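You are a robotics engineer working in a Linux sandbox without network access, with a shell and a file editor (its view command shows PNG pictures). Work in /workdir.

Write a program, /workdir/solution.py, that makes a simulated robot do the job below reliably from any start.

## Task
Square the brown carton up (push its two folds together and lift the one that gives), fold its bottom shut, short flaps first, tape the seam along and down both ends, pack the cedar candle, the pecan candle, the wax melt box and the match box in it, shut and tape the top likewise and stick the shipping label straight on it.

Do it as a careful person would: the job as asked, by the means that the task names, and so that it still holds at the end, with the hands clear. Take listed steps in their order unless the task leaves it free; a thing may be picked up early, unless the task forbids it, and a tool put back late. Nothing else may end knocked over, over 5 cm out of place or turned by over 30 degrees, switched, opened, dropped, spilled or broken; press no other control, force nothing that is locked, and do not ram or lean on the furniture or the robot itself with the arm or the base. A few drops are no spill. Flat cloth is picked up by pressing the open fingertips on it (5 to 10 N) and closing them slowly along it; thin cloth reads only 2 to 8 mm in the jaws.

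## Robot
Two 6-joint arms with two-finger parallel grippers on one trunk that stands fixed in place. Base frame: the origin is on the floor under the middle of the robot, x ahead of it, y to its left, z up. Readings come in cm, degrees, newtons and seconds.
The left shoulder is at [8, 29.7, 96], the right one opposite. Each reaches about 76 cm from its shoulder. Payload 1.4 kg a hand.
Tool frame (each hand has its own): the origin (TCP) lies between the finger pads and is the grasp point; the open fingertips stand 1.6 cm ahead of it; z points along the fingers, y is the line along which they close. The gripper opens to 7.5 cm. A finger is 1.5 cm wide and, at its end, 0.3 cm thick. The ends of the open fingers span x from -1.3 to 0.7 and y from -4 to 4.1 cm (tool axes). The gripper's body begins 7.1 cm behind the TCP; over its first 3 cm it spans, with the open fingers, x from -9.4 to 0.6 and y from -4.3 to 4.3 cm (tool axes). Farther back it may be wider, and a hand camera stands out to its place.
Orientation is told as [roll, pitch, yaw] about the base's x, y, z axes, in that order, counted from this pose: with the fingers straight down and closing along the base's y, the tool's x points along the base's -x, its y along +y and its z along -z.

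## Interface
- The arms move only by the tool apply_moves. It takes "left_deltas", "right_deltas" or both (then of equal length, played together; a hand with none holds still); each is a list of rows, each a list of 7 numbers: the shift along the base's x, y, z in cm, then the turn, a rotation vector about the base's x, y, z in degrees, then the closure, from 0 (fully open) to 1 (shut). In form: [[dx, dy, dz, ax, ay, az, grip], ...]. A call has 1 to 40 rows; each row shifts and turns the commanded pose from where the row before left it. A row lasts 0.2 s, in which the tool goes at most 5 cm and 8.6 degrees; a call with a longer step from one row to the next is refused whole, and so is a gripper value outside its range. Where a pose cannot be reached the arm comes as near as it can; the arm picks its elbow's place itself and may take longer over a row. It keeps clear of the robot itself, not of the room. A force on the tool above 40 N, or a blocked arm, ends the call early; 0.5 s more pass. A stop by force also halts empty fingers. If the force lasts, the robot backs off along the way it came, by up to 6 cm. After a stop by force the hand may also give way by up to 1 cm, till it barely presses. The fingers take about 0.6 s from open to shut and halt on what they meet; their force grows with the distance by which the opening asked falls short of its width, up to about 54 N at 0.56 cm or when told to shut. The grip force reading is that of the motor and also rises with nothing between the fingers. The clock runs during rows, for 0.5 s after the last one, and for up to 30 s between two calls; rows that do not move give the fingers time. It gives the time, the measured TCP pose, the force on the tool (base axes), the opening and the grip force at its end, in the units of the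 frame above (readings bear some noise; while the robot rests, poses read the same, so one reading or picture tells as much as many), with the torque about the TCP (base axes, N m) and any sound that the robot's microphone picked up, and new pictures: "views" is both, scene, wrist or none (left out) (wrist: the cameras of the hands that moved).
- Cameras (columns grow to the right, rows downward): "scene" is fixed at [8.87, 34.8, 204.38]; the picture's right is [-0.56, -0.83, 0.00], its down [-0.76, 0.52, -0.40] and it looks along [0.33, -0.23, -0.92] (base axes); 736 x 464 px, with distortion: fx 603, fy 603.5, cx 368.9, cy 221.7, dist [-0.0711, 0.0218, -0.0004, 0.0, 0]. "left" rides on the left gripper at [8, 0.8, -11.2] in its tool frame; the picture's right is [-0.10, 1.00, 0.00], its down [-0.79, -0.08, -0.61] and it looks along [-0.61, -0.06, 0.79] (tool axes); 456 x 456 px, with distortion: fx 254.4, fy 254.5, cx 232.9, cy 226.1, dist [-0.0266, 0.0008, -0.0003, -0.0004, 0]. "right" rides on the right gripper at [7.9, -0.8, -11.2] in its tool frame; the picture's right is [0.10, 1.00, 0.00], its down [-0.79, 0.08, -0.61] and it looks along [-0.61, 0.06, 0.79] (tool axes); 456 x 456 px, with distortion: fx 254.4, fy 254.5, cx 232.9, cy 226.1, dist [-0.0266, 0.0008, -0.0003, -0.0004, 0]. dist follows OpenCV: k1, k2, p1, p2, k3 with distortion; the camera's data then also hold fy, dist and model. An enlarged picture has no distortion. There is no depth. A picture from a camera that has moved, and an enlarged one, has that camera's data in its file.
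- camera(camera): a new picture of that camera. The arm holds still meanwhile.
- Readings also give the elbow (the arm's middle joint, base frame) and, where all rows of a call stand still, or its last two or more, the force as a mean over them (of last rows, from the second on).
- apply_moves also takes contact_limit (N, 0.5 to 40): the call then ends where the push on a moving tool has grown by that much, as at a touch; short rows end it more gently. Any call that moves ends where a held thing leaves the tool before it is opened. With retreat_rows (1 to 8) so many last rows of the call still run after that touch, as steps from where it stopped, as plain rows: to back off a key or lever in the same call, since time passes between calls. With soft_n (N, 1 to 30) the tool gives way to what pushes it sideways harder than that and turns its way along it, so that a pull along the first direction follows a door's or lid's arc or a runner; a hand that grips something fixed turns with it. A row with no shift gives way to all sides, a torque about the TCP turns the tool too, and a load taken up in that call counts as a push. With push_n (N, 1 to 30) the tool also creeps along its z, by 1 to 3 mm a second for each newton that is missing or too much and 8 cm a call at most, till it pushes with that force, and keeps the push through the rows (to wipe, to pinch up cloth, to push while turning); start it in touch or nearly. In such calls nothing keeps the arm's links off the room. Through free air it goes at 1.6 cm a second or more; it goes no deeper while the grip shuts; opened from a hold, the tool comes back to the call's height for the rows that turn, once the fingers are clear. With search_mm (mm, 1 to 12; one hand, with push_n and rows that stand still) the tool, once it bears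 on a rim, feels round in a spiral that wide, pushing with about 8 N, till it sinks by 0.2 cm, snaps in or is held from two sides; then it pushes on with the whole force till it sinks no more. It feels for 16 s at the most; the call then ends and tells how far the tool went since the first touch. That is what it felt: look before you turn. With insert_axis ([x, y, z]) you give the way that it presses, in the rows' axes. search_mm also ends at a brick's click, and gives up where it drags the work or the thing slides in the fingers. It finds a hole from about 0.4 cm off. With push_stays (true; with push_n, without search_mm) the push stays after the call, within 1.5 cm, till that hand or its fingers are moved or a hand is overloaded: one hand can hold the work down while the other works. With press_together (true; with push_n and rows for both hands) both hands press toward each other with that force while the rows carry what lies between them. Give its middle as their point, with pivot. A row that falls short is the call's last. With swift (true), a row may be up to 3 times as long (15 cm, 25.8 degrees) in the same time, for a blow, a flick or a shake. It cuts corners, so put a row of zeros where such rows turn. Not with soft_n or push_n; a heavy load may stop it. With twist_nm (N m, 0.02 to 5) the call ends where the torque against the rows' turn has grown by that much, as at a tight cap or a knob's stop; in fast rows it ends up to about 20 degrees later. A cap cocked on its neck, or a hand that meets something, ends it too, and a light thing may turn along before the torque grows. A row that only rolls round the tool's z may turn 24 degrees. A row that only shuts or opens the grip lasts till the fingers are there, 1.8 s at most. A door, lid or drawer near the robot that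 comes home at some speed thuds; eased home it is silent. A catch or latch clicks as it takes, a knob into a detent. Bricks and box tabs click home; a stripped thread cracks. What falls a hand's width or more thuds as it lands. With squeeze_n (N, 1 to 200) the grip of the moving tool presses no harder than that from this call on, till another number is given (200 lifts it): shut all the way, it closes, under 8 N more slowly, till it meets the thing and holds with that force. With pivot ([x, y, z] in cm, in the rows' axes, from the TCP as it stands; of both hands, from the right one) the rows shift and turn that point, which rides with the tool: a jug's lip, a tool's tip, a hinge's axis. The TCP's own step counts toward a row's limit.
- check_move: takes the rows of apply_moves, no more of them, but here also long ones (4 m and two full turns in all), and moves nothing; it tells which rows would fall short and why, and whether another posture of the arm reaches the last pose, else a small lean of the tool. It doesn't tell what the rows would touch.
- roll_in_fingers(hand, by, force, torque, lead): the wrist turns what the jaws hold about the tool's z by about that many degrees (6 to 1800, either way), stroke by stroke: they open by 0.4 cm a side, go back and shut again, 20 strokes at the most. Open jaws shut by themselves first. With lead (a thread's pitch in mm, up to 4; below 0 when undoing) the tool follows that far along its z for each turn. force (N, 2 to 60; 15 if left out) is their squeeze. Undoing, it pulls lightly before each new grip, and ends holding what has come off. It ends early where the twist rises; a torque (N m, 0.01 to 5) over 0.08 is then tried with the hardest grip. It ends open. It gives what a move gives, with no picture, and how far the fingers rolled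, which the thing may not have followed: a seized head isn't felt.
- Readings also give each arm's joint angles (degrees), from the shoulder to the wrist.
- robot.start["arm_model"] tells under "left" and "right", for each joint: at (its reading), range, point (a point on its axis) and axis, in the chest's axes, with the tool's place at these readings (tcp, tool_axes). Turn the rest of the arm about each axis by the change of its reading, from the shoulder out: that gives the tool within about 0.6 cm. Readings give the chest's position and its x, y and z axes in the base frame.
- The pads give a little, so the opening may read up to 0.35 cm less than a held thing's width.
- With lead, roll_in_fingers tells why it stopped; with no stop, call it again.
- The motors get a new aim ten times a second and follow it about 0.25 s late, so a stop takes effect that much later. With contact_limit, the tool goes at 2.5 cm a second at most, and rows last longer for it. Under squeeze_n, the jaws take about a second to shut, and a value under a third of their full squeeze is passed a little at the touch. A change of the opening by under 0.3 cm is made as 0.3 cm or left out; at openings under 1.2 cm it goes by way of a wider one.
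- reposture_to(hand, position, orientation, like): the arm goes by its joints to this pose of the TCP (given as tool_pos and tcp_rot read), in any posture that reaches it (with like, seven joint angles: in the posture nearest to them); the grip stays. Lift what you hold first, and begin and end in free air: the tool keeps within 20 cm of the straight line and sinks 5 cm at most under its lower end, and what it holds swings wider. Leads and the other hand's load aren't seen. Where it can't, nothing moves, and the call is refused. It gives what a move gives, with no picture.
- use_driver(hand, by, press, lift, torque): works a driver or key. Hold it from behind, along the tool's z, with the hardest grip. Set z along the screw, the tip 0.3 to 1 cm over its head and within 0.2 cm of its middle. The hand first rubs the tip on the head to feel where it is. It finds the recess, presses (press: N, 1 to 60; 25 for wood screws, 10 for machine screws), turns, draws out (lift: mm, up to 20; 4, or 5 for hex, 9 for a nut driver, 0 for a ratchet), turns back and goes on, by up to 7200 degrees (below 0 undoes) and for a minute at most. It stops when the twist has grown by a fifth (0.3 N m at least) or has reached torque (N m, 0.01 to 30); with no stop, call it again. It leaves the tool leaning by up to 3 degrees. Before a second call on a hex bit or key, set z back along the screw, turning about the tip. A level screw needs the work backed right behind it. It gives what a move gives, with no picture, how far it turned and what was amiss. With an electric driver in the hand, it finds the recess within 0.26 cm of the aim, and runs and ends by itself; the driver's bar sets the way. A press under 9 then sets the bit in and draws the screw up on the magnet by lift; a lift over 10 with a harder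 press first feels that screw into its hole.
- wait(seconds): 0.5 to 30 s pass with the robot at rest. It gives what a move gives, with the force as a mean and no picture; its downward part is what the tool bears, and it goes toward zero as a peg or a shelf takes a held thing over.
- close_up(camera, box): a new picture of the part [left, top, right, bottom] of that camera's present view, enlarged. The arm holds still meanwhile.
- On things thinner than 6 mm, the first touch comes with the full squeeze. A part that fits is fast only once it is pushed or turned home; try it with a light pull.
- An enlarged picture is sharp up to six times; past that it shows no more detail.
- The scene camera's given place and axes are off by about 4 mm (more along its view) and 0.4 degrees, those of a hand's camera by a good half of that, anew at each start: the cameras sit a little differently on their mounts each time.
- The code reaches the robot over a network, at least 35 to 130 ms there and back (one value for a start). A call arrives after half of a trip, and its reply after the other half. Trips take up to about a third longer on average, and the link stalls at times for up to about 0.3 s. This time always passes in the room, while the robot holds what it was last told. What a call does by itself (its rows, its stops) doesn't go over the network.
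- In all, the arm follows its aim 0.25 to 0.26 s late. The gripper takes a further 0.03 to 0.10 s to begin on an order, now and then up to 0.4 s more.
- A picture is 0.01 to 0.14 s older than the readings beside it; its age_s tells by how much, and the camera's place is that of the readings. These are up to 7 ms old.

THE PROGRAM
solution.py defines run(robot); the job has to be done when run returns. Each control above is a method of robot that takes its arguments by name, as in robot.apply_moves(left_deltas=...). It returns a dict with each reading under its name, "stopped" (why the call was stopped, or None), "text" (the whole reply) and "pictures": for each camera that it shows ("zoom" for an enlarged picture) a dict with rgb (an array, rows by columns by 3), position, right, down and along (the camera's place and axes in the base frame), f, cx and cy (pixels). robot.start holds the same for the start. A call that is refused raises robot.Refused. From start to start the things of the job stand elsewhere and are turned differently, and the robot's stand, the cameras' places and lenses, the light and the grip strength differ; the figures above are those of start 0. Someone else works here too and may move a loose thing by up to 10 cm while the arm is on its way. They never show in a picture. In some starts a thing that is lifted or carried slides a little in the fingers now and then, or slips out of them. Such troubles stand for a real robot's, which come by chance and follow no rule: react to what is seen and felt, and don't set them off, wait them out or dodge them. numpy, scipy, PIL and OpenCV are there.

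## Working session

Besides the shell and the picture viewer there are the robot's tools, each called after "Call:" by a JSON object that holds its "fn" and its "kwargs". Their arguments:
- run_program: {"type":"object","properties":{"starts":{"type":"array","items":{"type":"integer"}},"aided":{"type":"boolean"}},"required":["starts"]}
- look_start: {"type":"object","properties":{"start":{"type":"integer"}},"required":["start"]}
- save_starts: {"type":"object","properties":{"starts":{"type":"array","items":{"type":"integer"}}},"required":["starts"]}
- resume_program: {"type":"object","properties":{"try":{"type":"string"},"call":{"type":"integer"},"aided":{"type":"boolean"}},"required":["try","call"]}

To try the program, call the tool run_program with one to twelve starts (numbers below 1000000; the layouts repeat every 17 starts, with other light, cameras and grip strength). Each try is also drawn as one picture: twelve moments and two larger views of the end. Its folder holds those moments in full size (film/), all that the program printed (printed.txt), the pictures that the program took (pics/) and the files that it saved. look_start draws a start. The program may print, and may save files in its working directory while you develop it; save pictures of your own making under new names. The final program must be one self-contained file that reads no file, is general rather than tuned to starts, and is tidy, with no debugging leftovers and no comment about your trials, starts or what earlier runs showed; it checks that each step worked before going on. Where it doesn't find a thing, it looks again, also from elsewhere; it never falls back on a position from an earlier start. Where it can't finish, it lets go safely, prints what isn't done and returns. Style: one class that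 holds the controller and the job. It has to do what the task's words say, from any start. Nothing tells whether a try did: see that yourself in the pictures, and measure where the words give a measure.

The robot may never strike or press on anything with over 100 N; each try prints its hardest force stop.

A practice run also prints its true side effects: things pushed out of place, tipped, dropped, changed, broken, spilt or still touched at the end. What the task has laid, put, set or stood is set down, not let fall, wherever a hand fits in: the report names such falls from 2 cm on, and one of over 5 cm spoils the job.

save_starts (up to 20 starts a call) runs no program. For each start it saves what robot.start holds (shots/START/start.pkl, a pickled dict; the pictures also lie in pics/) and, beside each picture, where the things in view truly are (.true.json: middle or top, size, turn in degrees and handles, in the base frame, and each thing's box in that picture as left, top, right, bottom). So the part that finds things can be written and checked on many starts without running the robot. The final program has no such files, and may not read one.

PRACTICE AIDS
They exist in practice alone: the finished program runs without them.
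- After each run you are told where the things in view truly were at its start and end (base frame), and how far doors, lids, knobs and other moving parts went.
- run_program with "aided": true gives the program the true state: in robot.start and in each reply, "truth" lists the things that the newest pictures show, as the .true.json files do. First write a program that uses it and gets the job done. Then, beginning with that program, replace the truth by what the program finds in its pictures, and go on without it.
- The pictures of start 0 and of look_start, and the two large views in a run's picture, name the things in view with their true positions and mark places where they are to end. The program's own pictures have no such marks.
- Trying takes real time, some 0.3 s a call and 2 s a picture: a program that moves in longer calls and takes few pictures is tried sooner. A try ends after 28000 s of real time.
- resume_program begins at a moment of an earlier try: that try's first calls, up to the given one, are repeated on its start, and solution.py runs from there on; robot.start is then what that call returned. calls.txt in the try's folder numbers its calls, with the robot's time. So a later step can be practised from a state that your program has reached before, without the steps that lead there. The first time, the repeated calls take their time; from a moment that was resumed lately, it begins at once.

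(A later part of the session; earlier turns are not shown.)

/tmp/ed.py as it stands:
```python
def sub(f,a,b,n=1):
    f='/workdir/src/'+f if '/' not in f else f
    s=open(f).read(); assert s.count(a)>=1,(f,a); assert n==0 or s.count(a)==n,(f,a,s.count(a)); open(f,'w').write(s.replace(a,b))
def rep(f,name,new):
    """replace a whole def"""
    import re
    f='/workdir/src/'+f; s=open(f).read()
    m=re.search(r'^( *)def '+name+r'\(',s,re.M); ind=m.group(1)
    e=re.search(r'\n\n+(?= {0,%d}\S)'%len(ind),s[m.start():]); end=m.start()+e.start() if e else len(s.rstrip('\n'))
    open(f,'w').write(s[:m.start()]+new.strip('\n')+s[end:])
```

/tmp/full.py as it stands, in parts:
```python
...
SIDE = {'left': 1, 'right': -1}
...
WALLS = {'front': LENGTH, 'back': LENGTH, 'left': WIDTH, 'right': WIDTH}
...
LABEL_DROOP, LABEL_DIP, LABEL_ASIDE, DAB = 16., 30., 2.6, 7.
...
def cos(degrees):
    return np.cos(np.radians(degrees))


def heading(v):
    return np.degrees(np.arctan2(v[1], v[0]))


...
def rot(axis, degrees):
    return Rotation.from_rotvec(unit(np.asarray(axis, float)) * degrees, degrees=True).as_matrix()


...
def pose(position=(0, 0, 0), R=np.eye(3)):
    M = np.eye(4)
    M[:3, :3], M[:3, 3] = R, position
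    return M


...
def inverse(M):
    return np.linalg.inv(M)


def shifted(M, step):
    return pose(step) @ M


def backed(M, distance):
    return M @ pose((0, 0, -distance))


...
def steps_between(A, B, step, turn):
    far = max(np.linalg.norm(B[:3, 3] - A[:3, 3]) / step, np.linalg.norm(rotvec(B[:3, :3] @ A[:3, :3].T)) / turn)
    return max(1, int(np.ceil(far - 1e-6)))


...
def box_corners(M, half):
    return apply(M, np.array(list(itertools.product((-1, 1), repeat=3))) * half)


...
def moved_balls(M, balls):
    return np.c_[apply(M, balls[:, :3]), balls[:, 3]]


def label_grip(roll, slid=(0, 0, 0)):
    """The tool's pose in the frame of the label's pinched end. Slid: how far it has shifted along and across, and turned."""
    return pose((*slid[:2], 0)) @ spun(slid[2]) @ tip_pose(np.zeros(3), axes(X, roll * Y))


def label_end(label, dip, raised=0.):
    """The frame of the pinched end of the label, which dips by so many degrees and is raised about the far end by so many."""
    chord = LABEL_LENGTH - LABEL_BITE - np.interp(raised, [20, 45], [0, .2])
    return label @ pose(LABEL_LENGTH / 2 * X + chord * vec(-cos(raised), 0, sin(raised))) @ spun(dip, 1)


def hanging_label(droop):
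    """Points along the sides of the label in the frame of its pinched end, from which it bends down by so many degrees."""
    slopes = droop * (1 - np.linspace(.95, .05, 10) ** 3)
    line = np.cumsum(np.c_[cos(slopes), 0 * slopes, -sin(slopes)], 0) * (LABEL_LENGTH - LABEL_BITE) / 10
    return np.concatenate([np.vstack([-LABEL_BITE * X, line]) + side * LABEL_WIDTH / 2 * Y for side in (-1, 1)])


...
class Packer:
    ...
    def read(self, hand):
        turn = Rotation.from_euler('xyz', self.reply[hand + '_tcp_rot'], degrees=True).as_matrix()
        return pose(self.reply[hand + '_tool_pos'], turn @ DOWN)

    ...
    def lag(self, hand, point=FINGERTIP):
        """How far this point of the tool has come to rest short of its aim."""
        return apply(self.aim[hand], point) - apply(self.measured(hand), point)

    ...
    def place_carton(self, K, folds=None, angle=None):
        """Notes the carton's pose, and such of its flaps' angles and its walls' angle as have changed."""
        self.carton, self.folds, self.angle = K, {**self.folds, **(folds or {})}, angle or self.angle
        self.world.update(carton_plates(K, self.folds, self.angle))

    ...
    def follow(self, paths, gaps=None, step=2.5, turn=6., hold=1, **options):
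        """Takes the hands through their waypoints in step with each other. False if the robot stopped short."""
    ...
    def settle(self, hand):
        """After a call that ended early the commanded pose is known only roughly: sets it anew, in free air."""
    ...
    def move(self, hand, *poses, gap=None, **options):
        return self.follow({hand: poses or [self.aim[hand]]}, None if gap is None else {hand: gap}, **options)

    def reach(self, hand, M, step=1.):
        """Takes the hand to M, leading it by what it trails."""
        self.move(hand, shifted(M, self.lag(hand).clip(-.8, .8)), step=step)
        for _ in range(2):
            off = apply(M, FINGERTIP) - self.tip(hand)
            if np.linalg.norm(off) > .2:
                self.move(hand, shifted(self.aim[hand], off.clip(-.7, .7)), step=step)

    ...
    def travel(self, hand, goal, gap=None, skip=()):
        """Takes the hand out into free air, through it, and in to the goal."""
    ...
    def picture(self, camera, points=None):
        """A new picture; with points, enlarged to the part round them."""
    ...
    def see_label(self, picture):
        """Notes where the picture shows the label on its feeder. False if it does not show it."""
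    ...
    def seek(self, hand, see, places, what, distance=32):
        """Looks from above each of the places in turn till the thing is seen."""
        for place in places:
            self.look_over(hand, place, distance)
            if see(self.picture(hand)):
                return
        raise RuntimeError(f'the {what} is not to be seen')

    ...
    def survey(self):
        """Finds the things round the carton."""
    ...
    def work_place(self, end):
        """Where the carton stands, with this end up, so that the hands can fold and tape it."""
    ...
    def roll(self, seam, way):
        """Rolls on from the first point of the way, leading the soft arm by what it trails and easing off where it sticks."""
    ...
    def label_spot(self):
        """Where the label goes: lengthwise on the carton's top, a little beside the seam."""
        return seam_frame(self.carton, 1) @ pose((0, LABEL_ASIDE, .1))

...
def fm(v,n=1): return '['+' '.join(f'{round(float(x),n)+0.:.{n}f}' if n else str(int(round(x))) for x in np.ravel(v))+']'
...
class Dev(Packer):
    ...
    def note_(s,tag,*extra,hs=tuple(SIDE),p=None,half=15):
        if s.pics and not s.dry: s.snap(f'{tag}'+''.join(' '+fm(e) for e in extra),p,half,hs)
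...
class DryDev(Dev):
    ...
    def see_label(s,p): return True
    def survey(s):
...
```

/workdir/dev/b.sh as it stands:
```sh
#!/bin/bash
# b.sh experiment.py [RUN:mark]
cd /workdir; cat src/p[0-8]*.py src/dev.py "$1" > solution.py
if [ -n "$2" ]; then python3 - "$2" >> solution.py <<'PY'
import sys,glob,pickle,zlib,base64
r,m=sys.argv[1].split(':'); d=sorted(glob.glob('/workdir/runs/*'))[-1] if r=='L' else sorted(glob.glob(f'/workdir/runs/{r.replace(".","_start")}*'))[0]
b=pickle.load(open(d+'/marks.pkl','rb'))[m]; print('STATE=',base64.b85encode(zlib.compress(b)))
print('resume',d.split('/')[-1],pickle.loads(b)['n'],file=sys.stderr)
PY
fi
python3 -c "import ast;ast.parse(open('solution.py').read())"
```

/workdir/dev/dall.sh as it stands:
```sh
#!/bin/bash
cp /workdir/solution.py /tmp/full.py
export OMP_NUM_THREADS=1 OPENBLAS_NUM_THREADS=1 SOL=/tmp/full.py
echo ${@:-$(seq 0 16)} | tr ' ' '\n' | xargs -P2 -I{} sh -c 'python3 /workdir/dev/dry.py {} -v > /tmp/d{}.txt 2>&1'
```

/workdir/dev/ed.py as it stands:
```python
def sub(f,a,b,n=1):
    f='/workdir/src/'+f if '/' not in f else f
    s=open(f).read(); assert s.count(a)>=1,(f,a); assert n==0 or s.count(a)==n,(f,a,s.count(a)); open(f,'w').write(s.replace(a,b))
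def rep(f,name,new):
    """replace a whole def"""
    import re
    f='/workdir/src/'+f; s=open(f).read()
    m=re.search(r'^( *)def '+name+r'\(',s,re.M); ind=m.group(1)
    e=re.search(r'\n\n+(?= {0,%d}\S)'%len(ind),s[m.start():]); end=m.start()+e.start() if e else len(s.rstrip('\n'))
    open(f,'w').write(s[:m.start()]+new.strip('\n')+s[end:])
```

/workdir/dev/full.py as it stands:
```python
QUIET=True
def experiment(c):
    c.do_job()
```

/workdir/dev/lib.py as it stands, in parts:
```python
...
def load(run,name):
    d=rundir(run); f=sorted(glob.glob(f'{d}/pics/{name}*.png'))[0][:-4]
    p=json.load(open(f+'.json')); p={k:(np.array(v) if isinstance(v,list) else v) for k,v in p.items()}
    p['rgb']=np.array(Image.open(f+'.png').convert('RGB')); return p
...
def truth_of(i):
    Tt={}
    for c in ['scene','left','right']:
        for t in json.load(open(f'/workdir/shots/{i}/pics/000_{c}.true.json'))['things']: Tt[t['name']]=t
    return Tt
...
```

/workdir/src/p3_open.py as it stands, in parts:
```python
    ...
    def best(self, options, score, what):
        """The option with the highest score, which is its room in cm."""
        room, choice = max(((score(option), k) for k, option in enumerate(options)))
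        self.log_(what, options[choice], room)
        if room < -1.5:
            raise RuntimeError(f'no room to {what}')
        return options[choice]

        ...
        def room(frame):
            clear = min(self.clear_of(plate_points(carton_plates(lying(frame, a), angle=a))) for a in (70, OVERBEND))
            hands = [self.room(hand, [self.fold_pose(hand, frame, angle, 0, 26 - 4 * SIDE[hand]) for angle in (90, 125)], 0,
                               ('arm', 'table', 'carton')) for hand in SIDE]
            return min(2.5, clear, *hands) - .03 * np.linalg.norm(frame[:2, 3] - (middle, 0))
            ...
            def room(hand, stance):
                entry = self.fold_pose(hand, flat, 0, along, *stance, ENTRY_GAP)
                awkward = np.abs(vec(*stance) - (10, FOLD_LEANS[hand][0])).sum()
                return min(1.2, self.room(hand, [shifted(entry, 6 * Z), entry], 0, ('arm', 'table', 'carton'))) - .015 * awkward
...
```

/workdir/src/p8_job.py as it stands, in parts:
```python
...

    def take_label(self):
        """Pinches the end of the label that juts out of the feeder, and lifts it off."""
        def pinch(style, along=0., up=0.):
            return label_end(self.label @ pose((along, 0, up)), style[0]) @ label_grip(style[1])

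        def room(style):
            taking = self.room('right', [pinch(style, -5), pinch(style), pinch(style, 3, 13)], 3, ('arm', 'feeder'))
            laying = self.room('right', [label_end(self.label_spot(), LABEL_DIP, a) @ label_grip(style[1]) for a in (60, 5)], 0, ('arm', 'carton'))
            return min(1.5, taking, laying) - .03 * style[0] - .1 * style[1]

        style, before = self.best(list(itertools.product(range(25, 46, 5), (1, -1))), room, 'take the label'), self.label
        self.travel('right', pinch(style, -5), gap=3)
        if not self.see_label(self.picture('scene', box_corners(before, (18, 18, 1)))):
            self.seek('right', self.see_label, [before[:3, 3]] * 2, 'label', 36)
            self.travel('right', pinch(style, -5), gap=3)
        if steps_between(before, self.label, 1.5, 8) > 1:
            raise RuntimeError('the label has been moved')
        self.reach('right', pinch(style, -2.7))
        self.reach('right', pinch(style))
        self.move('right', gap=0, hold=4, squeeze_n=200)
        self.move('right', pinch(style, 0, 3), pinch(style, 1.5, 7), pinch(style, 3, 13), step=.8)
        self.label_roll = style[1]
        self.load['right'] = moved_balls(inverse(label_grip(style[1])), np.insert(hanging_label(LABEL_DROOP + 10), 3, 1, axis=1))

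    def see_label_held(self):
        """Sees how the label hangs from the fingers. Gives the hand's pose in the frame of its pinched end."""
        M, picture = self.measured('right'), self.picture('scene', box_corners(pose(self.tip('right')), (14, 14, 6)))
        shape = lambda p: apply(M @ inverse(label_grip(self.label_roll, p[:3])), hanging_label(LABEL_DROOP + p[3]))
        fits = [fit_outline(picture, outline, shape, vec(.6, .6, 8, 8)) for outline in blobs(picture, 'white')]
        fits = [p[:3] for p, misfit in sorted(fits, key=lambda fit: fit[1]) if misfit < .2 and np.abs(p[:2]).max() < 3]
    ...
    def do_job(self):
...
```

```bash
cd /workdir && cat > dev/g5.py <<'E'
def experiment(c):
    for i in (1,6,7,8,9,14,11,2,0):
        c.robot.layout=i; c.survey(); c.folds={(w,e):90 for w in WALLS for e in (1,-1)}; c.verbose=False; c.place_carton(c.work_place(1),angle=90); o=f'{i} {fm(c.label[:2,3],0)}{heading(c.label[:,0]):.0f}'
        for psi in (-60,-40,-20,0,20,40,60):
            def rm(dip,roll):
                g=label_grip(roll,(0,0,psi)); at=label_end(c.label,dip)@g
                t=c.room('right',[backed(at,4),at,shifted(at,c.label[:3,:3]@(3,0,13))],3,('arm','feeder'))
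                l=c.room('right',[label_end(c.label_spot(),LABEL_DIP,a)@g for a in (45,5)],0,('arm','carton'))
                return min(1.5,t,l)-.03*dip,dip*roll,min(t,9),min(l,9)
            r=max(rm(d,r) for d in range(15,61,5) for r in (1,-1)); o+=f' |{r[1]} {r[2]:.0f},{r[3]:.0f}'
        print(o)
    print([ (k,v) for k,v in c.T['shipping label'].items() if k!='box'], truth_of(4)['label feeder'])
E
dev/b.sh dev/g5.py; python dev/dry.py 0 -v 2>&1 | head -10 | cut -c1-500
```

```text
1 [41 -34]0 |-15 -3,-1 |-25 -0,-0 |-45 3,1 |45 2,2 |35 2,4 |35 2,6 |35 -1,4
6 [46 -27]30 |-45 2,3 |45 2,2 |35 2,5 |25 3,5 |15 3,6 |20 2,6 |-30 -34,-6
7 [40 -34]13 |-35 2,3 |-45 1,2 |50 3,5 |40 2,5 |35 2,6 |35 3,6 |45 -20,3
8 [34 -35]-19 |-45 -5,-1 |-30 0,-0 |-45 1,1 |-55 2,3 |-60 1,4 |60 -0,6 |60 1,4
9 [39 -30]-26 |-50 -26,-1 |-45 -1,-0 |-30 1,1 |-40 3,3 |-50 2,4 |60 2,6 |55 1,4
14 [34 -33]-4 |-35 0,-1 |-45 0,-0 |-60 2,1 |-60 2,3 |-60 1,4 |60 1,6 |50 1,4
11 [41 -34]28 |-60 1,3 |55 2,2 |45 2,5 |40 2,5 |35 3,6 |40 -6,6 |-40 -37,-6
2 [54 -29]-5 |-25 -3,3 |-15 -1,3 |-15 1,5 |25 3,7 |20 2,6 |15 3,6 |15 2,1
0 [51 -30]0 |-15 -3,3 |20 -1,4 |45 1,5 |30 3,5 |25 3,6 |15 3,4 |15 1,2
real 23
```

```bash
cd /workdir && python - <<'E'
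exec(open('dev/ed.py').read())
rep('p8_job.py','take_label','''
    def take_label(self):
        """Pinches the end of the label that juts out of the feeder, and lifts it off. Style: the fingers' dip, their roll."""
        def pinch(style, along=0., up=0.):
            return label_end(self.label @ pose((along, 0, up)), style[0]) @ label_grip(style[1])

        def room(style):
            taking = self.room('right', [pinch(style, -2, 3), pinch(style, -1.2), pinch(style), pinch(style, 3, 13)], 3.5, ('arm', 'feeder'))
            laying = self.room('right', [label_end(self.label_spot(), LABEL_DIP, a) @ label_grip(style[1]) for a in (50, 5)], 0, ('arm', 'carton'))
            return min(1.2, taking, laying) - .03 * (style[0] - 25) - .1 * style[1]

        style, before = self.best(list(itertools.product(range(25, 66, 5), (1, -1))), room, 'take the label'), self.label
        self.travel('right', pinch(style, -2, 3), gap=3.5)
        if not self.see_label(self.picture('scene', box_corners(before, (18, 18, 1)))):
            self.seek('right', self.see_label, [before[:3, 3]] * 2, 'label', 36)
            self.travel('right', pinch(style, -2, 3), gap=3.5)
        if steps_between(before, self.label, 1.5, 8) > 1:
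            raise RuntimeError('the label has been moved')
        self.move('right', pinch(style, -1.2 - 1.5 * cos(2 * style[0]).clip(0), 2))
        self.reach('right', pinch(style, -1.2 - 1.5 * cos(2 * style[0]).clip(0)))
        self.reach('right', pinch(style))
        self.note_('round', hs=['right'], p=self.label[:3, 3])
        for gap in (2, 0):
            self.move('right', shifted(self.aim['right'], (1 - cos(style[0])) * Z), gap=gap, step=.3, hold=3, squeeze_n=200)
            self.note_('shut', hs=['right'], p=self.label[:3, 3])
        self.move('right', pinch(style, 0, 3), pinch(style, 1.5, 7), pinch(style, 3, 13), step=.8)
        self.label_roll = style[1]
        self.load['right'] = moved_balls(inverse(label_grip(style[1])), np.insert(hanging_label(LABEL_DROOP + 10), 3, 1, axis=1))
''')
E
cat > dev/g6.py <<'E'
QUIET=True
def experiment(c):
    k=c.T.get('shipping label',{'centre':[99]})['centre']
    if not (k[0]<35 if not c.dry else c.robot.layout in (8,14)): return c.do_job()
    c.stop=2; c.do_job()
    A={h:c.aim[h] for h in SIDE}
    for who in (None,None,'left','right'):
        if who: c.unsure={who}; c.settle(who)
        c.follow({h:[shifted(A[h],3*Z+2*X),A[h]] for h in SIDE}); c.brief.append(f'{who}'+''.join(fm(c.lag(h)) for h in SIDE))
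    c.pics=True; n=c.note_; c.note_=lambda *a,**k: (n(*a,**k),c.picture('right'))
    c.label_spot=lambda: pose((40,0,86.7),rot(Z,36))
    c.take_label(); c.picture('right'); c.travel('right', shifted(label_end(c.label_spot(), LABEL_DIP, 45), 4 * Z) @ label_grip(c.label_roll)); c.see_label_held()
E
dev/b.sh dev/g6.py;  dev/dall.sh 8 14; for i in 8 14; do grep -a -v '^$' /tmp/d$i.txt | cut -c1-300; done
```

```text
@s1=0 t0 
@s2=2 t0 The carton is packed, taped and labelled.
s1=0/0 s2=2/0 None[0.0 0.0 0.0][0.0 0.0 0.0] None[0.0 0.0 0.0][0.0 0.0 0.0] real 0
clear (4 calls)
Traceback (most recent call last):
  File "/workdir/dev/dry.py", line 43, in <module>
    with contextlib.redirect_stdout(sys.stdout if '-v' in sys.argv else io.StringIO()): ns['run'](d)
                                                                                        ~~~~~~~~~^^^
  File "<string>", line 2378, in run
  File "<string>", line 2415, in experiment
  File "<string>", line 929, in settle
  File "<string>", line 2291, in call
  File "<string>", line 852, in call
AttributeError: 'Dry' object has no attribute 'reposture_to'
@s1=0 t0 
@s2=2 t0 The carton is packed, taped and labelled.
s1=0/0 s2=2/0 None[0.0 0.0 0.0][0.0 0.0 0.0] None[0.0 0.0 0.0][0.0 0.0 0.0] real 1
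clear (4 calls)
Traceback (most recent call last):
  File "/workdir/dev/dry.py", line 43, in <module>
    with contextlib.redirect_stdout(sys.stdout if '-v' in sys.argv else io.StringIO()): ns['run'](d)
                                                                                        ~~~~~~~~~^^^
  File "<string>", line 2378, in run
  File "<string>", line 2415, in experiment
  File "<string>", line 929, in settle
  File "<string>", line 2291, in call
  File "<string>", line 852, in call
AttributeError: 'Dry' object has no attribute 'reposture_to'
```

```bash
cd /workdir && sed -i 's/if who: c.unsure/if who and not c.dry: c.unsure/' dev/g6.py; dev/b.sh dev/g6.py;  dev/dall.sh 8 14; for i in 8 14; do grep -a -v '^$' /tmp/d$i.txt | tail -n +3| cut -c1-300; done
```

```text
<take the label: [55 -1] 0.4> s1=0/0 s2=2/0 None[0.0 0.0 0.0][0.0 0.0 0.0] None[0.0 0.0 0.0][0.0 0.0 0.0] left[0.0 0.0 0.0][0.0 0.0 0.0] right[0.0 0.0 0.0][0.0 0.0 0.0] real 1
12:r:feeder=0.0 | 14:r:feeder=-0.5 (21 calls)
<take the label: [65 -1] 0.1> s1=0/0 s2=2/0 None[0.0 0.0 0.0][0.0 0.0 0.0] None[0.0 0.0 0.0][0.0 0.0 0.0] left[0.0 0.0 0.0][0.0 0.0 0.0] right[0.0 0.0 0.0][0.0 0.0 0.0] real 2
12:r:feeder=0.2 | 14:r:feeder=-0.2 (21 calls)
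```

Call:
{"fn": "run_program", "kwargs": {"starts": [8,14,0,1,2,7], "aided": true}}

```text
start 8: the program ran to its end; ended at 111 s after 74 calls; force stops 0; side effects: order label is still touched; picture: runs/078_start8/film.png
truly, at the start (base frame, cm): brown carton middle [39.0, -0.2, 76.2], turned -97.0 degrees; cedar candle middle [31.1, 27.8, 78.3], turned -11.0 degrees; brown carton inside top [34.6, 0.3, 83.6], turned -97.0 degrees; pecan candle middle [38.5, 18.4, 78.3], turned -11.0 degrees; wax melt box middle [40.0, 26.3, 77.8], turned -11.0 degrees; match box middle [29.5, 19.9, 77.5], turned -11.0 degrees; shipping label middle [34.3, -35.1, 83.5], turned -109.0 degrees; label feeder middle [36.7, -36.0, 79.7], turned -109.0 degrees; order tray middle [34.8, 23.0, 76.6], turned -11.0 degrees; brown carton left bottom flap middle [31.1, 4.1, 76.8], turned to 0.0 degrees (shut 90.0, open 0.0); brown carton left wall middle [39.4, 3.0, 76.8], turned to 2.0 degrees (shut 90.0, open 0.0); brown carton front bottom flap middle [30.3, 0.9, 76.2], turned to 0.0 degrees (shut 90.0, open 0.0); red tape gun middle [40.5, 42.6, 78.9], turned 1.0 degrees; brown carton left top flap middle [47.7, 2.0, 76.8], turned to 0.0 degrees (shut 90.0, open 0.0); brown carton right bottom flap middle [28.5, -16.8, 76.4], turned to -0.0 degrees (shut 90.0, open 0.0); brown carton front top flap middle [47.7, -1.3, 76.2], turned to 0.0 degrees (shut 90.0, open 0.0)
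truly, at the end (base frame, cm): brown carton middle [39.0, -0.2, 76.2], turned -97.0 degrees; cedar candle middle [31.1, 27.8, 78.3], turned -11.0 degrees; brown carton inside top [34.6, 0.3, 83.6], turned -97.0 degrees; pecan candle middle [38.5, 18.4, 78.3], turned -11.0 degrees; wax melt box middle [40.0, 26.3, 77.8], turned -11.0 degrees; match box middle [29.5, 19.9, 77.5], turned -11.0 degrees; shipping label middle [41.9, 1.1, 95.0], turned -54.0 degrees; order tray middle [34.8, 23.0, 76.6], turned -11.0 degrees; brown carton left wall middle [39.4, 3.0, 76.8], turned to 2.0 degrees (shut 90.0, open 0.0); brown carton left bottom flap middle [31.1, 4.1, 76.8], turned to 0.0 degrees (shut 90.0, open 0.0); brown carton front bottom flap middle [30.3, 0.9, 76.2], turned to 0.0 degrees (shut 90.0, open 0.0); brown carton left top flap middle [47.7, 2.0, 76.8], turned to 0.0 degrees (shut 90.0, open 0.0); brown carton front top flap middle [47.7, -1.3, 76.2], turned to 0.0 degrees (shut 90.0, open 0.0); brown carton back wall middle [37.2, -14.6, 77.1], turned to 178.0 degrees (shut 90.0, open 0.0); brown carton back bottom flap middle [28.6, -13.5, 77.1], turned to 0.0 degrees (shut 90.0, open 0.0); brown carton back top flap middle [45.9, -15.7, 77.1], turned to 0.0 degrees (shut 90.0, open 0.0)
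truly, parts that move: brown carton left bottom flap turns from 90 (shut) to 0 (open) degrees: 0 at the start, 0 to 0 on the way, 0 at the end; brown carton left wall turns from 90 (shut) to 0 (open) degrees: 2 at the start, 2 to 2 on the way, 2 at the end; brown carton front bottom flap turns from 90 (shut) to 0 (open) degrees: 0 at the start, 0 to 0 on the way, 0 at the end; brown carton left top flap turns from 90 (shut) to 0 (open) degrees: 0 at the start, 0 to 0 on the way, 0 at the end; brown carton right bottom flap turns from 90 (shut) to 0 (open) degrees: -0 at the start, -0 to -0 on the way, -0 at the end; brown carton front top flap turns from 90 (shut) to 0 (open) degrees: 0 at the start, 0 to 0 on the way, 0 at the end; brown carton right wall turns from 90 (shut) to 0 (open) degrees: 2 at the start, 2 to 2 on the way, 2 at the end; brown carton back bottom flap turns from 90 (shut) to 0 (open) degrees: 0 at the start, 0 to 0 on the way, 0 at the end
s1=31/57 s2=40/73 None[-0.1 0.1 0.2][-0.1 0.0 -0.1] None[-0.1 0.1 0.2][-0.1 0.1 -0.1] left[0.0 0.1 0.3][-0.1 0.0 -0.1] right[0.0 0.1 0.2][-0.1 0.0 -0.1] real 222

start 14: the program crashed; ended at 121 s after 75 calls; force stops 0; side effects: none; picture: runs/078_start14/film.png
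truly, at the start (base frame, cm): brown carton middle [37.9, 0.7, 76.2], turned -86.0 degrees; cedar candle middle [30.2, 20.3, 78.3], turned 82.0 degrees; brown carton inside top [33.5, 0.4, 83.6], turned -86.0 degrees; pecan candle middle [39.2, 28.1, 78.3], turned 82.0 degrees; wax melt box middle [31.3, 29.2, 77.8], turned 82.0 degrees; match box middle [38.1, 19.1, 77.5], turned 82.0 degrees; shipping label middle [34.1, -33.3, 83.5], turned -94.0 degrees; order tray middle [34.8, 24.2, 76.6], turned 82.0 degrees; brown carton back bottom flap middle [30.1, -14.3, 77.1], turned to 0.0 degrees (shut 90.0, open 0.0); brown carton front bottom flap middle [29.2, 0.1, 76.2], turned to 0.0 degrees (shut 90.0, open 0.0); brown carton left bottom flap middle [29.4, 3.4, 76.8], turned to 0.0 degrees (shut 90.0, open 0.0); brown carton right bottom flap middle [30.7, -17.6, 76.4], turned to -0.0 degrees (shut 90.0, open 0.0); brown carton back wall middle [38.9, -13.8, 77.1], turned to 178.0 degrees (shut 90.0, open 0.0); brown carton left wall middle [37.7, 3.9, 76.8], turned to 2.0 degrees (shut 90.0, open 0.0); brown carton left top flap middle [46.1, 4.5, 76.8], turned to 0.0 degrees (shut 90.0, open 0.0); red tape gun middle [38.8, 43.7, 78.9], turned 4.0 degrees
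truly, at the end (base frame, cm): brown carton middle [37.9, 0.7, 76.2], turned -86.0 degrees; cedar candle middle [30.2, 20.3, 78.3], turned 82.0 degrees; brown carton inside top [33.5, 0.4, 83.6], turned -86.0 degrees; pecan candle middle [39.2, 28.1, 78.3], turned 82.0 degrees; wax melt box middle [31.3, 29.2, 77.8], turned 82.0 degrees; match box middle [38.1, 19.1, 77.5], turned 82.0 degrees; shipping label middle [35.4, -33.5, 83.5], turned -94.0 degrees; brown carton left wall middle [37.7, 3.9, 76.8], turned to 2.0 degrees (shut 90.0, open 0.0); order tray middle [34.8, 24.2, 76.6], turned 82.0 degrees; red tape gun middle [38.8, 43.7, 78.9], turned 4.0 degrees; brown carton left bottom flap middle [29.4, 3.4, 76.8], turned to 0.0 degrees (shut 90.0, open 0.0); brown carton front bottom flap middle [29.2, 0.1, 76.2], turned to 0.0 degrees (shut 90.0, open 0.0); brown carton left top flap middle [46.1, 4.5, 76.8], turned to 0.0 degrees (shut 90.0, open 0.0); brown carton front top flap middle [46.7, 1.2, 76.2], turned to 0.0 degrees (shut 90.0, open 0.0); brown carton back wall middle [38.9, -13.8, 77.1], turned to 178.0 degrees (shut 90.0, open 0.0); brown carton back bottom flap middle [30.1, -14.3, 77.1], turned to 0.0 degrees (shut 90.0, open 0.0)
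truly, parts that move: brown carton back bottom flap turns from 90 (shut) to 0 (open) degrees: 0 at the start, 0 to 0 on the way, 0 at the end; brown carton front bottom flap turns from 90 (shut) to 0 (open) degrees: 0 at the start, 0 to 0 on the way, 0 at the end; brown carton left bottom flap turns from 90 (shut) to 0 (open) degrees: 0 at the start, 0 to 0 on the way, 0 at the end; brown carton right bottom flap turns from 90 (shut) to 0 (open) degrees: -0 at the start, -0 to -0 on the way, -0 at the end; brown carton back wall turns from 90 (shut) to 0 (open) degrees: 178 at the start, 178 to 178 on the way, 178 at the end; brown carton left wall turns from 90 (shut) to 0 (open) degrees: 2 at the start, 2 to 2 on the way, 2 at the end; brown carton left top flap turns from 90 (shut) to 0 (open) degrees: 0 at the start, 0 to 0 on the way, 0 at the end; brown carton back top flap turns from 90 (shut) to 0 (open) degrees: 0 at the start, 0 to 0 on the way, 0 at the end
s1=31/61 s2=48/86 None[-0.1 0.1 0.2][-0.2 0.1 -0.3] None[-0.2 0.2 0.0][-0.1 0.0 -0.3] left[0.1 0.0 0.1][-0.1 0.1 -0.2] right[0.1 -0.2 0.2][0.0 0.0 -0.1] real 229
Traceback (most recent call last):
  File "solution.py", line 2378, in run
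    with (contextlib.redirect_stdout(open('log.txt','w',buffering=1)) if globals().get('QUIET') and not c.dry else contextlib.nullcontext()): experiment(c)
                                                                                                                                              ~~~~~~~~~~^^^
  File "solution.py", line 2419, in experiment
    c.take_label(); c.picture('right'); c.travel('right', shifted(label_end(c.label_spot(), LABEL_DIP, 45), 4 * Z) @ label_grip(c.label_roll)); c.see_label_held()
                                                                                                                                                ~~~~~~~~~~~~~~~~^^
  File "solution.py", line 2142, in see_label_held
    raise RuntimeError('the label is not in the hand')
RuntimeError: the label is not in the hand

start 0: the program ran to its end; ended at 575 s after 248 calls; force stops 0; side effects: none; picture: runs/078_start0/film.png
truly, at the start (base frame, cm): brown carton middle [46.5, 7.2, 76.2], turned -90.0 degrees; cedar candle middle [57.5, 34.5, 78.3], turned -90.0 degrees; brown carton inside top [42.0, 7.2, 83.6], turned -90.0 degrees; pecan candle middle [49.7, 25.5, 78.3], turned -90.0 degrees; wax melt box middle [57.7, 25.5, 77.8], turned -90.0 degrees; match box middle [49.5, 34.6, 77.5], turned -90.0 degrees; shipping label middle [50.9, -29.5, 83.5], turned -90.0 degrees; brown carton back bottom flap middle [37.7, -7.3, 77.1], turned to 0.0 degrees (shut 90.0, open 0.0); brown carton front bottom flap middle [37.7, 7.2, 76.2], turned to 0.0 degrees (shut 90.0, open 0.0); brown carton left bottom flap middle [38.1, 10.5, 76.8], turned to 0.0 degrees (shut 90.0, open 0.0); brown carton back wall middle [46.5, -7.3, 77.1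], turned to 178.0 degrees (shut 90.0, open 0.0); brown carton left wall middle [46.5, 10.5, 76.8], turned to 2.0 degrees (shut 90.0, open 0.0); order tray middle [53.5, 30.0, 76.6], turned -90.0 degrees; brown carton back top flap middle [55.3, -7.3, 77.1], turned to 0.0 degrees (shut 90.0, open 0.0); brown carton left top flap middle [54.9, 10.5, 76.8], turned to 0.0 degrees (shut 90.0, open 0.0); brown carton front top flap middle [55.3, 7.2, 76.2], turned to 0.0 degrees (shut 90.0, open 0.0)
truly, at the end (base frame, cm): brown carton middle [42.6, -1.0, 88.4], turned -144.0 degrees; cedar candle middle [57.5, 34.5, 78.3], turned -90.0 degrees; brown carton inside top [47.0, -7.0, 92.8], turned -144.0 degrees; pecan candle middle [49.7, 25.5, 78.3], turned -90.0 degrees; wax melt box middle [57.7, 25.5, 77.8], turned -90.0 degrees; match box middle [49.5, 34.6, 77.5], turned -90.0 degrees; shipping label middle [50.9, -29.5, 83.5], turned -90.0 degrees; brown carton right wall middle [38.3, -13.5, 88.4], turned to 88.6 degrees (shut 90.0, open 0.0); brown carton right bottom flap middle [41.3, -11.4, 93.4], turned to 84.0 degrees (shut 90.0, open 0.0); brown carton right top flap middle [38.2, -13.4, 80.0], turned to -0.1 degrees (shut 90.0, open 0.0); brown carton back bottom flap middle [51.1, -13.2, 97.1], turned to -0.0 degrees (shut 90.0, open 0.0); label feeder middle [53.5, -29.5, 79.7], turned -90.0 degrees; red tape gun middle [50.0, 48.5, 78.9], turned 0.0 degrees; brown carton back wall middle [51.1, -13.2, 88.3], turned to 91.4 degrees (shut 90.0, open 0.0); order tray middle [53.5, 30.0, 76.6], turned -90.0 degrees; brown carton front bottom flap middle [42.6, -1.1, 97.2], turned to 0.1 degrees (shut 90.0, open 0.0)
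truly, parts that move: brown carton back bottom flap turns from 90 (shut) to 0 (open) degrees: 0 at the start, 0 to 0 on the way, -0 at the end; brown carton front bottom flap turns from 90 (shut) to 0 (open) degrees: 0 at the start, -4 to 9.4 on the way, 0.1 at the end; brown carton left bottom flap turns from 90 (shut) to 0 (open) degrees: 0 at the start, -0.5 to 110.6 on the way, 61 at the end; brown carton back wall turns from 90 (shut) to 0 (open) degrees: 178 at the start, 45 to 178 on the way, 91.4 at the end; brown carton left wall turns from 90 (shut) to 0 (open) degrees: 2 at the start, 2 to 135 on the way, 88.6 at the end; brown carton back top flap turns from 90 (shut) to 0 (open) degrees: 0 at the start, 0 to 8.2 on the way, 7.5 at the end; brown carton left top flap turns from 90 (shut) to 0 (open) degrees: 0 at the start, 0 to 0.2 on the way, 0.2 at the end; brown carton front top flap turns from 90 (shut) to 0 (open) degrees: 0 at the start, -7.5 to 1.1 on the way, -0.4 at the end
s1=31/62 s2=40/81 s3=68/142 [#240 Run no room to hold the carton] [#244 Run no room to hold the carton] [#246 Run no room to hold the carton] [#248 Run no room to hold the carton] real 1204

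start 1: the program ran to its end; ended at 1755 s after 867 calls; force stops 0; side effects: none; picture: runs/078_start1/film.png
truly, at the start (base frame, cm): brown carton middle [36.5, 2.2, 76.2], turned -90.0 degrees; cedar candle middle [47.5, 29.5, 78.3], turned -90.0 degrees; brown carton inside top [32.0, 2.2, 83.6], turned -90.0 degrees; pecan candle middle [39.7, 20.5, 78.3], turned -90.0 degrees; wax melt box middle [47.7, 20.5, 77.8], turned -90.0 degrees; match box middle [39.5, 29.6, 77.5], turned -90.0 degrees; shipping label middle [40.9, -34.5, 83.5], turned -90.0 degrees; brown carton back wall middle [36.5, -12.3, 77.1], turned to 178.0 degrees (shut 90.0, open 0.0); brown carton back bottom flap middle [27.7, -12.3, 77.1], turned to 0.0 degrees (shut 90.0, open 0.0); brown carton back top flap middle [45.3, -12.3, 77.1], turned to 0.0 degrees (shut 90.0, open 0.0); order tray middle [43.5, 25.0, 76.6], turned -90.0 degrees; brown carton front bottom flap middle [27.7, 2.2, 76.2], turned to 0.0 degrees (shut 90.0, open 0.0); brown carton left bottom flap middle [28.1, 5.5, 76.8], turned to 0.0 degrees (shut 90.0, open 0.0); brown carton left wall middle [36.5, 5.5, 76.8], turned to 2.0 degrees (shut 90.0, open 0.0); brown carton front top flap middle [45.3, 2.2, 76.2], turned to 0.0 degrees (shut 90.0, open 0.0); brown carton left top flap middle [44.9, 5.5, 76.8], turned to 0.0 degrees (shut 90.0, open 0.0)
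truly, at the end (base frame, cm): brown carton middle [46.9, -6.8, 81.2], turned -143.0 degrees; shipping label middle [40.8, 1.0, 86.5], turned -51.0 degrees; red tape gun middle [38.1, 43.1, 78.9], turned 0.0 degrees; label feeder middle [43.5, -34.5, 79.7], turned -90.0 degrees; order tray middle [43.5, 25.2, 76.6], turned -91.0 degrees; teal t-shirt middle [34.1, 63.9, 79.1], its own corners (two of the hem, then the upper outer ends) [[30.9, 62.8, 76.9], [33.5, 62.1, 76.1], [39.9, 55.3, 76.1], [31.4, 73.9, 76.2]], the middle of its top edge [38.5, 65.6, 76.2], 21% lying open; brown carton right wall middle [33.9, -7.4, 81.2], turned to 89.9 degrees (shut 90.0, open 0.0); brown carton right top flap middle [36.8, -5.1, 85.9], turned to 89.9 degrees (shut 90.0, open 0.0); brown carton back wall middle [37.9, 5.0, 81.2], turned to 90.1 degrees (shut 90.0, open 0.0); brown carton front top flap middle [44.7, -3.9, 86.3], turned to 90.2 degrees (shut 90.0, open 0.0); brown carton back top flap middle [40.1, 2.1, 86.3], turned to 90.2 degrees (shut 90.0, open 0.0); brown carton right bottom flap middle [36.8, -5.1, 76.5], turned to 89.7 degrees (shut 90.0, open 0.0); folded booklet middle [56.0, 53.0, 76.1], turned 5.0 degrees; brown carton left top flap middle [47.9, 3.4, 85.9], turned to 89.9 degrees (shut 90.0, open 0.0); rubber stamp middle [65.0, -37.0, 79.9], turned -90.0 degrees
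truly, parts that move: brown carton back wall turns from 90 (shut) to 0 (open) degrees: 178 at the start, 45 to 178 on the way, 90.1 at the end; brown carton back bottom flap turns from 90 (shut) to 0 (open) degrees: 0 at the start, 0 to 90.4 on the way, 90 at the end; brown carton back top flap turns from 90 (shut) to 0 (open) degrees: 0 at the start, -0.7 to 90.4 on the way, 90.2 at the end; brown carton front bottom flap turns from 90 (shut) to 0 (open) degrees: 0 at the start, 0 to 90.4 on the way, 90 at the end; brown carton left bottom flap turns from 90 (shut) to 0 (open) degrees: 0 at the start, -0.4 to 172 on the way, 89.7 at the end; brown carton left wall turns from 90 (shut) to 0 (open) degrees: 2 at the start, 2 to 135 on the way, 89.9 at the end; brown carton front top flap turns from 90 (shut) to 0 (open) degrees: 0 at the start, -8.1 to 90.4 on the way, 90.2 at the end; brown carton left top flap turns from 90 (shut) to 0 (open) degrees: 0 at the start, -1.3 to 161.4 on the way, 89.9 at the end
s1=31/56 s2=40/72 s3=66/131 s4=153/356 #200:rip #201:rip, rip #202:rip #207:rip #208:rip #209:snap #229:rip #230:rip #231:rip #234:rip #235:rip #237:rip, rip, ri #238:rip #239:rip #240:rip #245:rip #246:rip #248:snap s5=265/587 s6=331/718 [#466 Run the match box does not go into the carton] s7=530/1036 s8=565/1110 s9=594/1158 s10=685/1363 #722:rip #723:rip #724:rip #729:rip #730:rip, snap, r #731:snap #751:rip #752:rip #753:rip #756:rip #757:rip #758:snap, rip #759:rip #760:rip #761:rip #766:rip #767:rip #768:rip #769:snap, rip, s s11=788/1581 s12=804/1610 s13=842/1670 s14=867/1754 real 3688

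start 2: the program ran to its end; ended at 1108 s after 613 calls; force stops 0; side effects: order carton on the floor; picture: runs/078_start2/film.png
truly, at the start (base frame, cm): brown carton middle [52.1, 3.2, 76.2], turned -102.0 degrees; cedar candle middle [63.1, 30.2, 78.3], turned -89.0 degrees; brown carton inside top [47.7, 4.1, 83.6], turned -102.0 degrees; pecan candle middle [55.4, 21.1, 78.3], turned -89.0 degrees; wax melt box middle [63.4, 21.2, 77.8], turned -89.0 degrees; match box middle [55.1, 30.2, 77.5], turned -89.0 degrees; shipping label middle [54.4, -29.1, 83.5], turned -95.0 degrees; brown carton back bottom flap middle [40.6, -9.3, 77.1], turned to 0.0 degrees (shut 90.0, open 0.0); brown carton front bottom flap middle [43.5, 4.9, 76.2], turned to 0.0 degrees (shut 90.0, open 0.0); brown carton back wall middle [49.2, -11.0, 77.1], turned to 178.0 degrees (shut 90.0, open 0.0); brown carton left bottom flap middle [44.5, 8.0, 76.8], turned to 0.0 degrees (shut 90.0, open 0.0); teal t-shirt middle [49.1, 63.9, 79.1], its own corners (two of the hem, then the upper outer ends) [[45.9, 62.8, 76.9], [48.5, 62.2, 76.1], [54.9, 55.3, 76.1], [46.4, 73.9, 76.2]], the middle of its top edge [53.4, 65.6, 76.2], 21% lying open; brown carton left wall middle [52.7, 6.4, 76.8], turned to 2.0 degrees (shut 90.0, open 0.0); brown carton back top flap middle [57.7, -12.8, 77.1], turned to 0.0 degrees (shut 90.0, open 0.0); red tape gun middle [53.8, 44.3, 78.9], turned 1.0 degrees; brown carton front top flap middle [60.7, 1.4, 76.2], turned to 0.0 degrees (shut 90.0, open 0.0)
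truly, at the end (base frame, cm): cedar candle middle [63.1, 30.2, 78.3], turned -89.0 degrees; pecan candle middle [55.4, 21.1, 78.3], turned -89.0 degrees; wax melt box middle [63.4, 21.2, 77.8], turned -89.0 degrees; match box middle [55.0, 30.2, 77.5], turned -89.0 degrees; shipping label middle [54.4, -29.1, 83.5], turned -95.0 degrees; order tray middle [59.1, 25.7, 76.6], turned -89.0 degrees; leaflet middle [80.2, -4.5, 89.3], turned -89.0 degrees; label feeder middle [57.0, -29.3, 79.7], turned -95.0 degrees; red tape gun middle [43.8, 50.8, 78.9], turned -29.0 degrees; embosser lever middle [98.3, 4.0, 91.7], turned to -0.0 degrees (shut 0.0, open 32.0); folded booklet middle [71.0, 53.0, 76.1], turned 5.0 degrees
truly, parts that move: brown carton back bottom flap turns from 90 (shut) to 0 (open) degrees: 0 at the start, 0 to 90.4 on the way, 90 at the end; brown carton front bottom flap turns from 90 (shut) to 0 (open) degrees: 0 at the start, 0 to 90.4 on the way, 89.9 at the end; brown carton back wall turns from 90 (shut) to 0 (open) degrees: 178 at the start, 45 to 178 on the way, 90.9 at the end; brown carton left bottom flap turns from 90 (shut) to 0 (open) degrees: 0 at the start, -0.4 to 172 on the way, 89.7 at the end; brown carton left wall turns from 90 (shut) to 0 (open) degrees: 2 at the start, 2 to 135 on the way, 89.1 at the end; brown carton back top flap turns from 90 (shut) to 0 (open) degrees: 0 at the start, -0.8 to 7.6 on the way, 0.7 at the end; brown carton front top flap turns from 90 (shut) to 0 (open) degrees: 0 at the start, -2 to 8.2 on the way, 0.7 at the end; brown carton left top flap turns from 90 (shut) to 0 (open) degrees: 0 at the start, 0 to 0.4 on the way, 0.4 at the end
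s1=31/57 s2=40/78 s3=69/140 s4=156/368 #189:rip #190:rip, rip #191:rip #193:rip #196:rip #197:rip #215:snap #219:rip #220:rip #221:rip #224:rip #225:rip #227:snap, rip, r #228:rip #229:rip #234:rip #235:rip #236:snap s5=253/572 [#407 Run the carton does not come to stand in its place] [#564 Run the carton does not come to stand in its place] #580:thud [#589 Run the carton is lost from sight] [#613 Run the carton is lost from sight] real 2604

start 7: the program ran to its end; ended at 1399 s after 857 calls; force stops 0; side effects: none; picture: runs/078_start7/film.png
truly, at the start (base frame, cm): brown carton middle [38.0, 6.0, 76.2], turned -72.0 degrees; cedar candle middle [52.5, 34.5, 78.3], turned -90.0 degrees; brown carton inside top [33.8, 4.7, 83.6], turned -72.0 degrees; pecan candle middle [44.7, 25.5, 78.3], turned -90.0 degrees; wax melt box middle [52.7, 25.5, 77.8], turned -90.0 degrees; match box middle [44.5, 34.6, 77.5], turned -90.0 degrees; shipping label middle [40.5, -33.5, 83.5], turned -77.0 degrees; brown carton front bottom flap middle [29.7, 3.3, 76.2], turned to 0.0 degrees (shut 90.0, open 0.0); brown carton back bottom flap middle [34.2, -10.4, 77.1], turned to 0.0 degrees (shut 90.0, open 0.0); brown carton left bottom flap middle [29.1, 6.6, 76.8], turned to 0.0 degrees (shut 90.0, open 0.0); brown carton back wall middle [42.5, -7.8, 77.1], turned to 178.0 degrees (shut 90.0, open 0.0); brown carton left wall middle [37.0, 9.1, 76.8], turned to 2.0 degrees (shut 90.0, open 0.0); teal t-shirt middle [39.1, 68.9, 79.1], its own corners (two of the hem, then the upper outer ends) [[35.9, 67.8, 76.9], [38.5, 67.1, 76.1], [44.9, 60.3, 76.1], [36.4, 78.9, 76.2]], the middle of its top edge [43.5, 70.6, 76.2], 21% lying open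; brown carton front top flap middle [46.4, 8.7, 76.2], turned to 0.0 degrees (shut 90.0, open 0.0); brown carton left top flap middle [45.0, 11.7, 76.8], turned to 0.0 degrees (shut 90.0, open 0.0); brown carton back top flap middle [50.8, -5.1, 77.1], turned to 0.0 degrees (shut 90.0, open 0.0)
truly, at the end (base frame, cm): brown carton middle [46.2, -7.4, 91.0], turned -128.0 degrees; cedar candle middle [52.5, 34.5, 78.3], turned -90.0 degrees; pecan candle middle [44.7, 25.5, 78.3], turned -90.0 degrees; wax melt box middle [52.7, 25.5, 77.8], turned -90.0 degrees; match box middle [44.5, 34.6, 77.5], turned -90.0 degrees; shipping label middle [40.5, -33.5, 83.5], turned -77.0 degrees; brown carton right wall middle [39.6, -15.9, 83.6], turned to 89.5 degrees (shut 90.0, open 0.0); brown carton left wall middle [52.9, 0.9, 83.6], turned to 89.5 degrees (shut 90.0, open 0.0); brown carton right top flap middle [33.0, -10.6, 83.6], turned to -0.0 degrees (shut 90.0, open 0.0); brown carton left top flap middle [46.3, 6.1, 83.6], turned to 0.5 degrees (shut 90.0, open 0.0); leaflet middle [69.7, 10.7, 89.3], turned -91.0 degrees; brown carton front top flap middle [39.4, -2.0, 90.9], turned to 1.5 degrees (shut 90.0, open 0.0); brown carton front bottom flap middle [50.2, -10.6, 87.4], turned to 89.6 degrees (shut 90.0, open 0.0); brown carton back wall middle [46.2, -7.5, 76.2], turned to 90.5 degrees (shut 90.0, open 0.0); label feeder middle [43.0, -32.9, 79.7], turned -77.0 degrees; brown carton back top flap middle [39.3, -2.1, 76.2], turned to 0.6 degrees (shut 90.0, open 0.0)
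truly, parts that move: brown carton front bottom flap turns from 90 (shut) to 0 (open) degrees: 0 at the start, -3.9 to 90.4 on the way, 89.6 at the end; brown carton back bottom flap turns from 90 (shut) to 0 (open) degrees: 0 at the start, 0 to 90.4 on the way, 89.7 at the end; brown carton left bottom flap turns from 90 (shut) to 0 (open) degrees: 0 at the start, -0.4 to 167.4 on the way, 89.7 at the end; brown carton back wall turns from 90 (shut) to 0 (open) degrees: 178 at the start, 45 to 178 on the way, 90.5 at the end; brown carton left wall turns from 90 (shut) to 0 (open) degrees: 2 at the start, 2 to 135 on the way, 89.5 at the end; brown carton front top flap turns from 90 (shut) to 0 (open) degrees: 0 at the start, -2.6 to 7.9 on the way, 1.5 at the end; brown carton left top flap turns from 90 (shut) to 0 (open) degrees: 0 at the start, 0 to 0.7 on the way, 0.5 at the end; brown carton back top flap turns from 90 (shut) to 0 (open) degrees: 0 at the start, -0.8 to 5.7 on the way, 0.6 at the end
s1=31/61 s2=40/76 s3=69/143 s4=162/382 #209:rip #211:rip, rip #216:rip #217:rip #218:snap #239:rip #240:rip #243:rip #244:rip #246:rip, rip, ri #247:rip #248:rip #249:rip #254:rip #255:rip #256:snap s5=274/619 [#414 Run the carton does not come to stand in its place] [#560 Run the carton does not come to stand in its place] [#709 Run the carton does not come to stand in its place] [#857 Run the carton does not come to stand in its place] real 3259
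```

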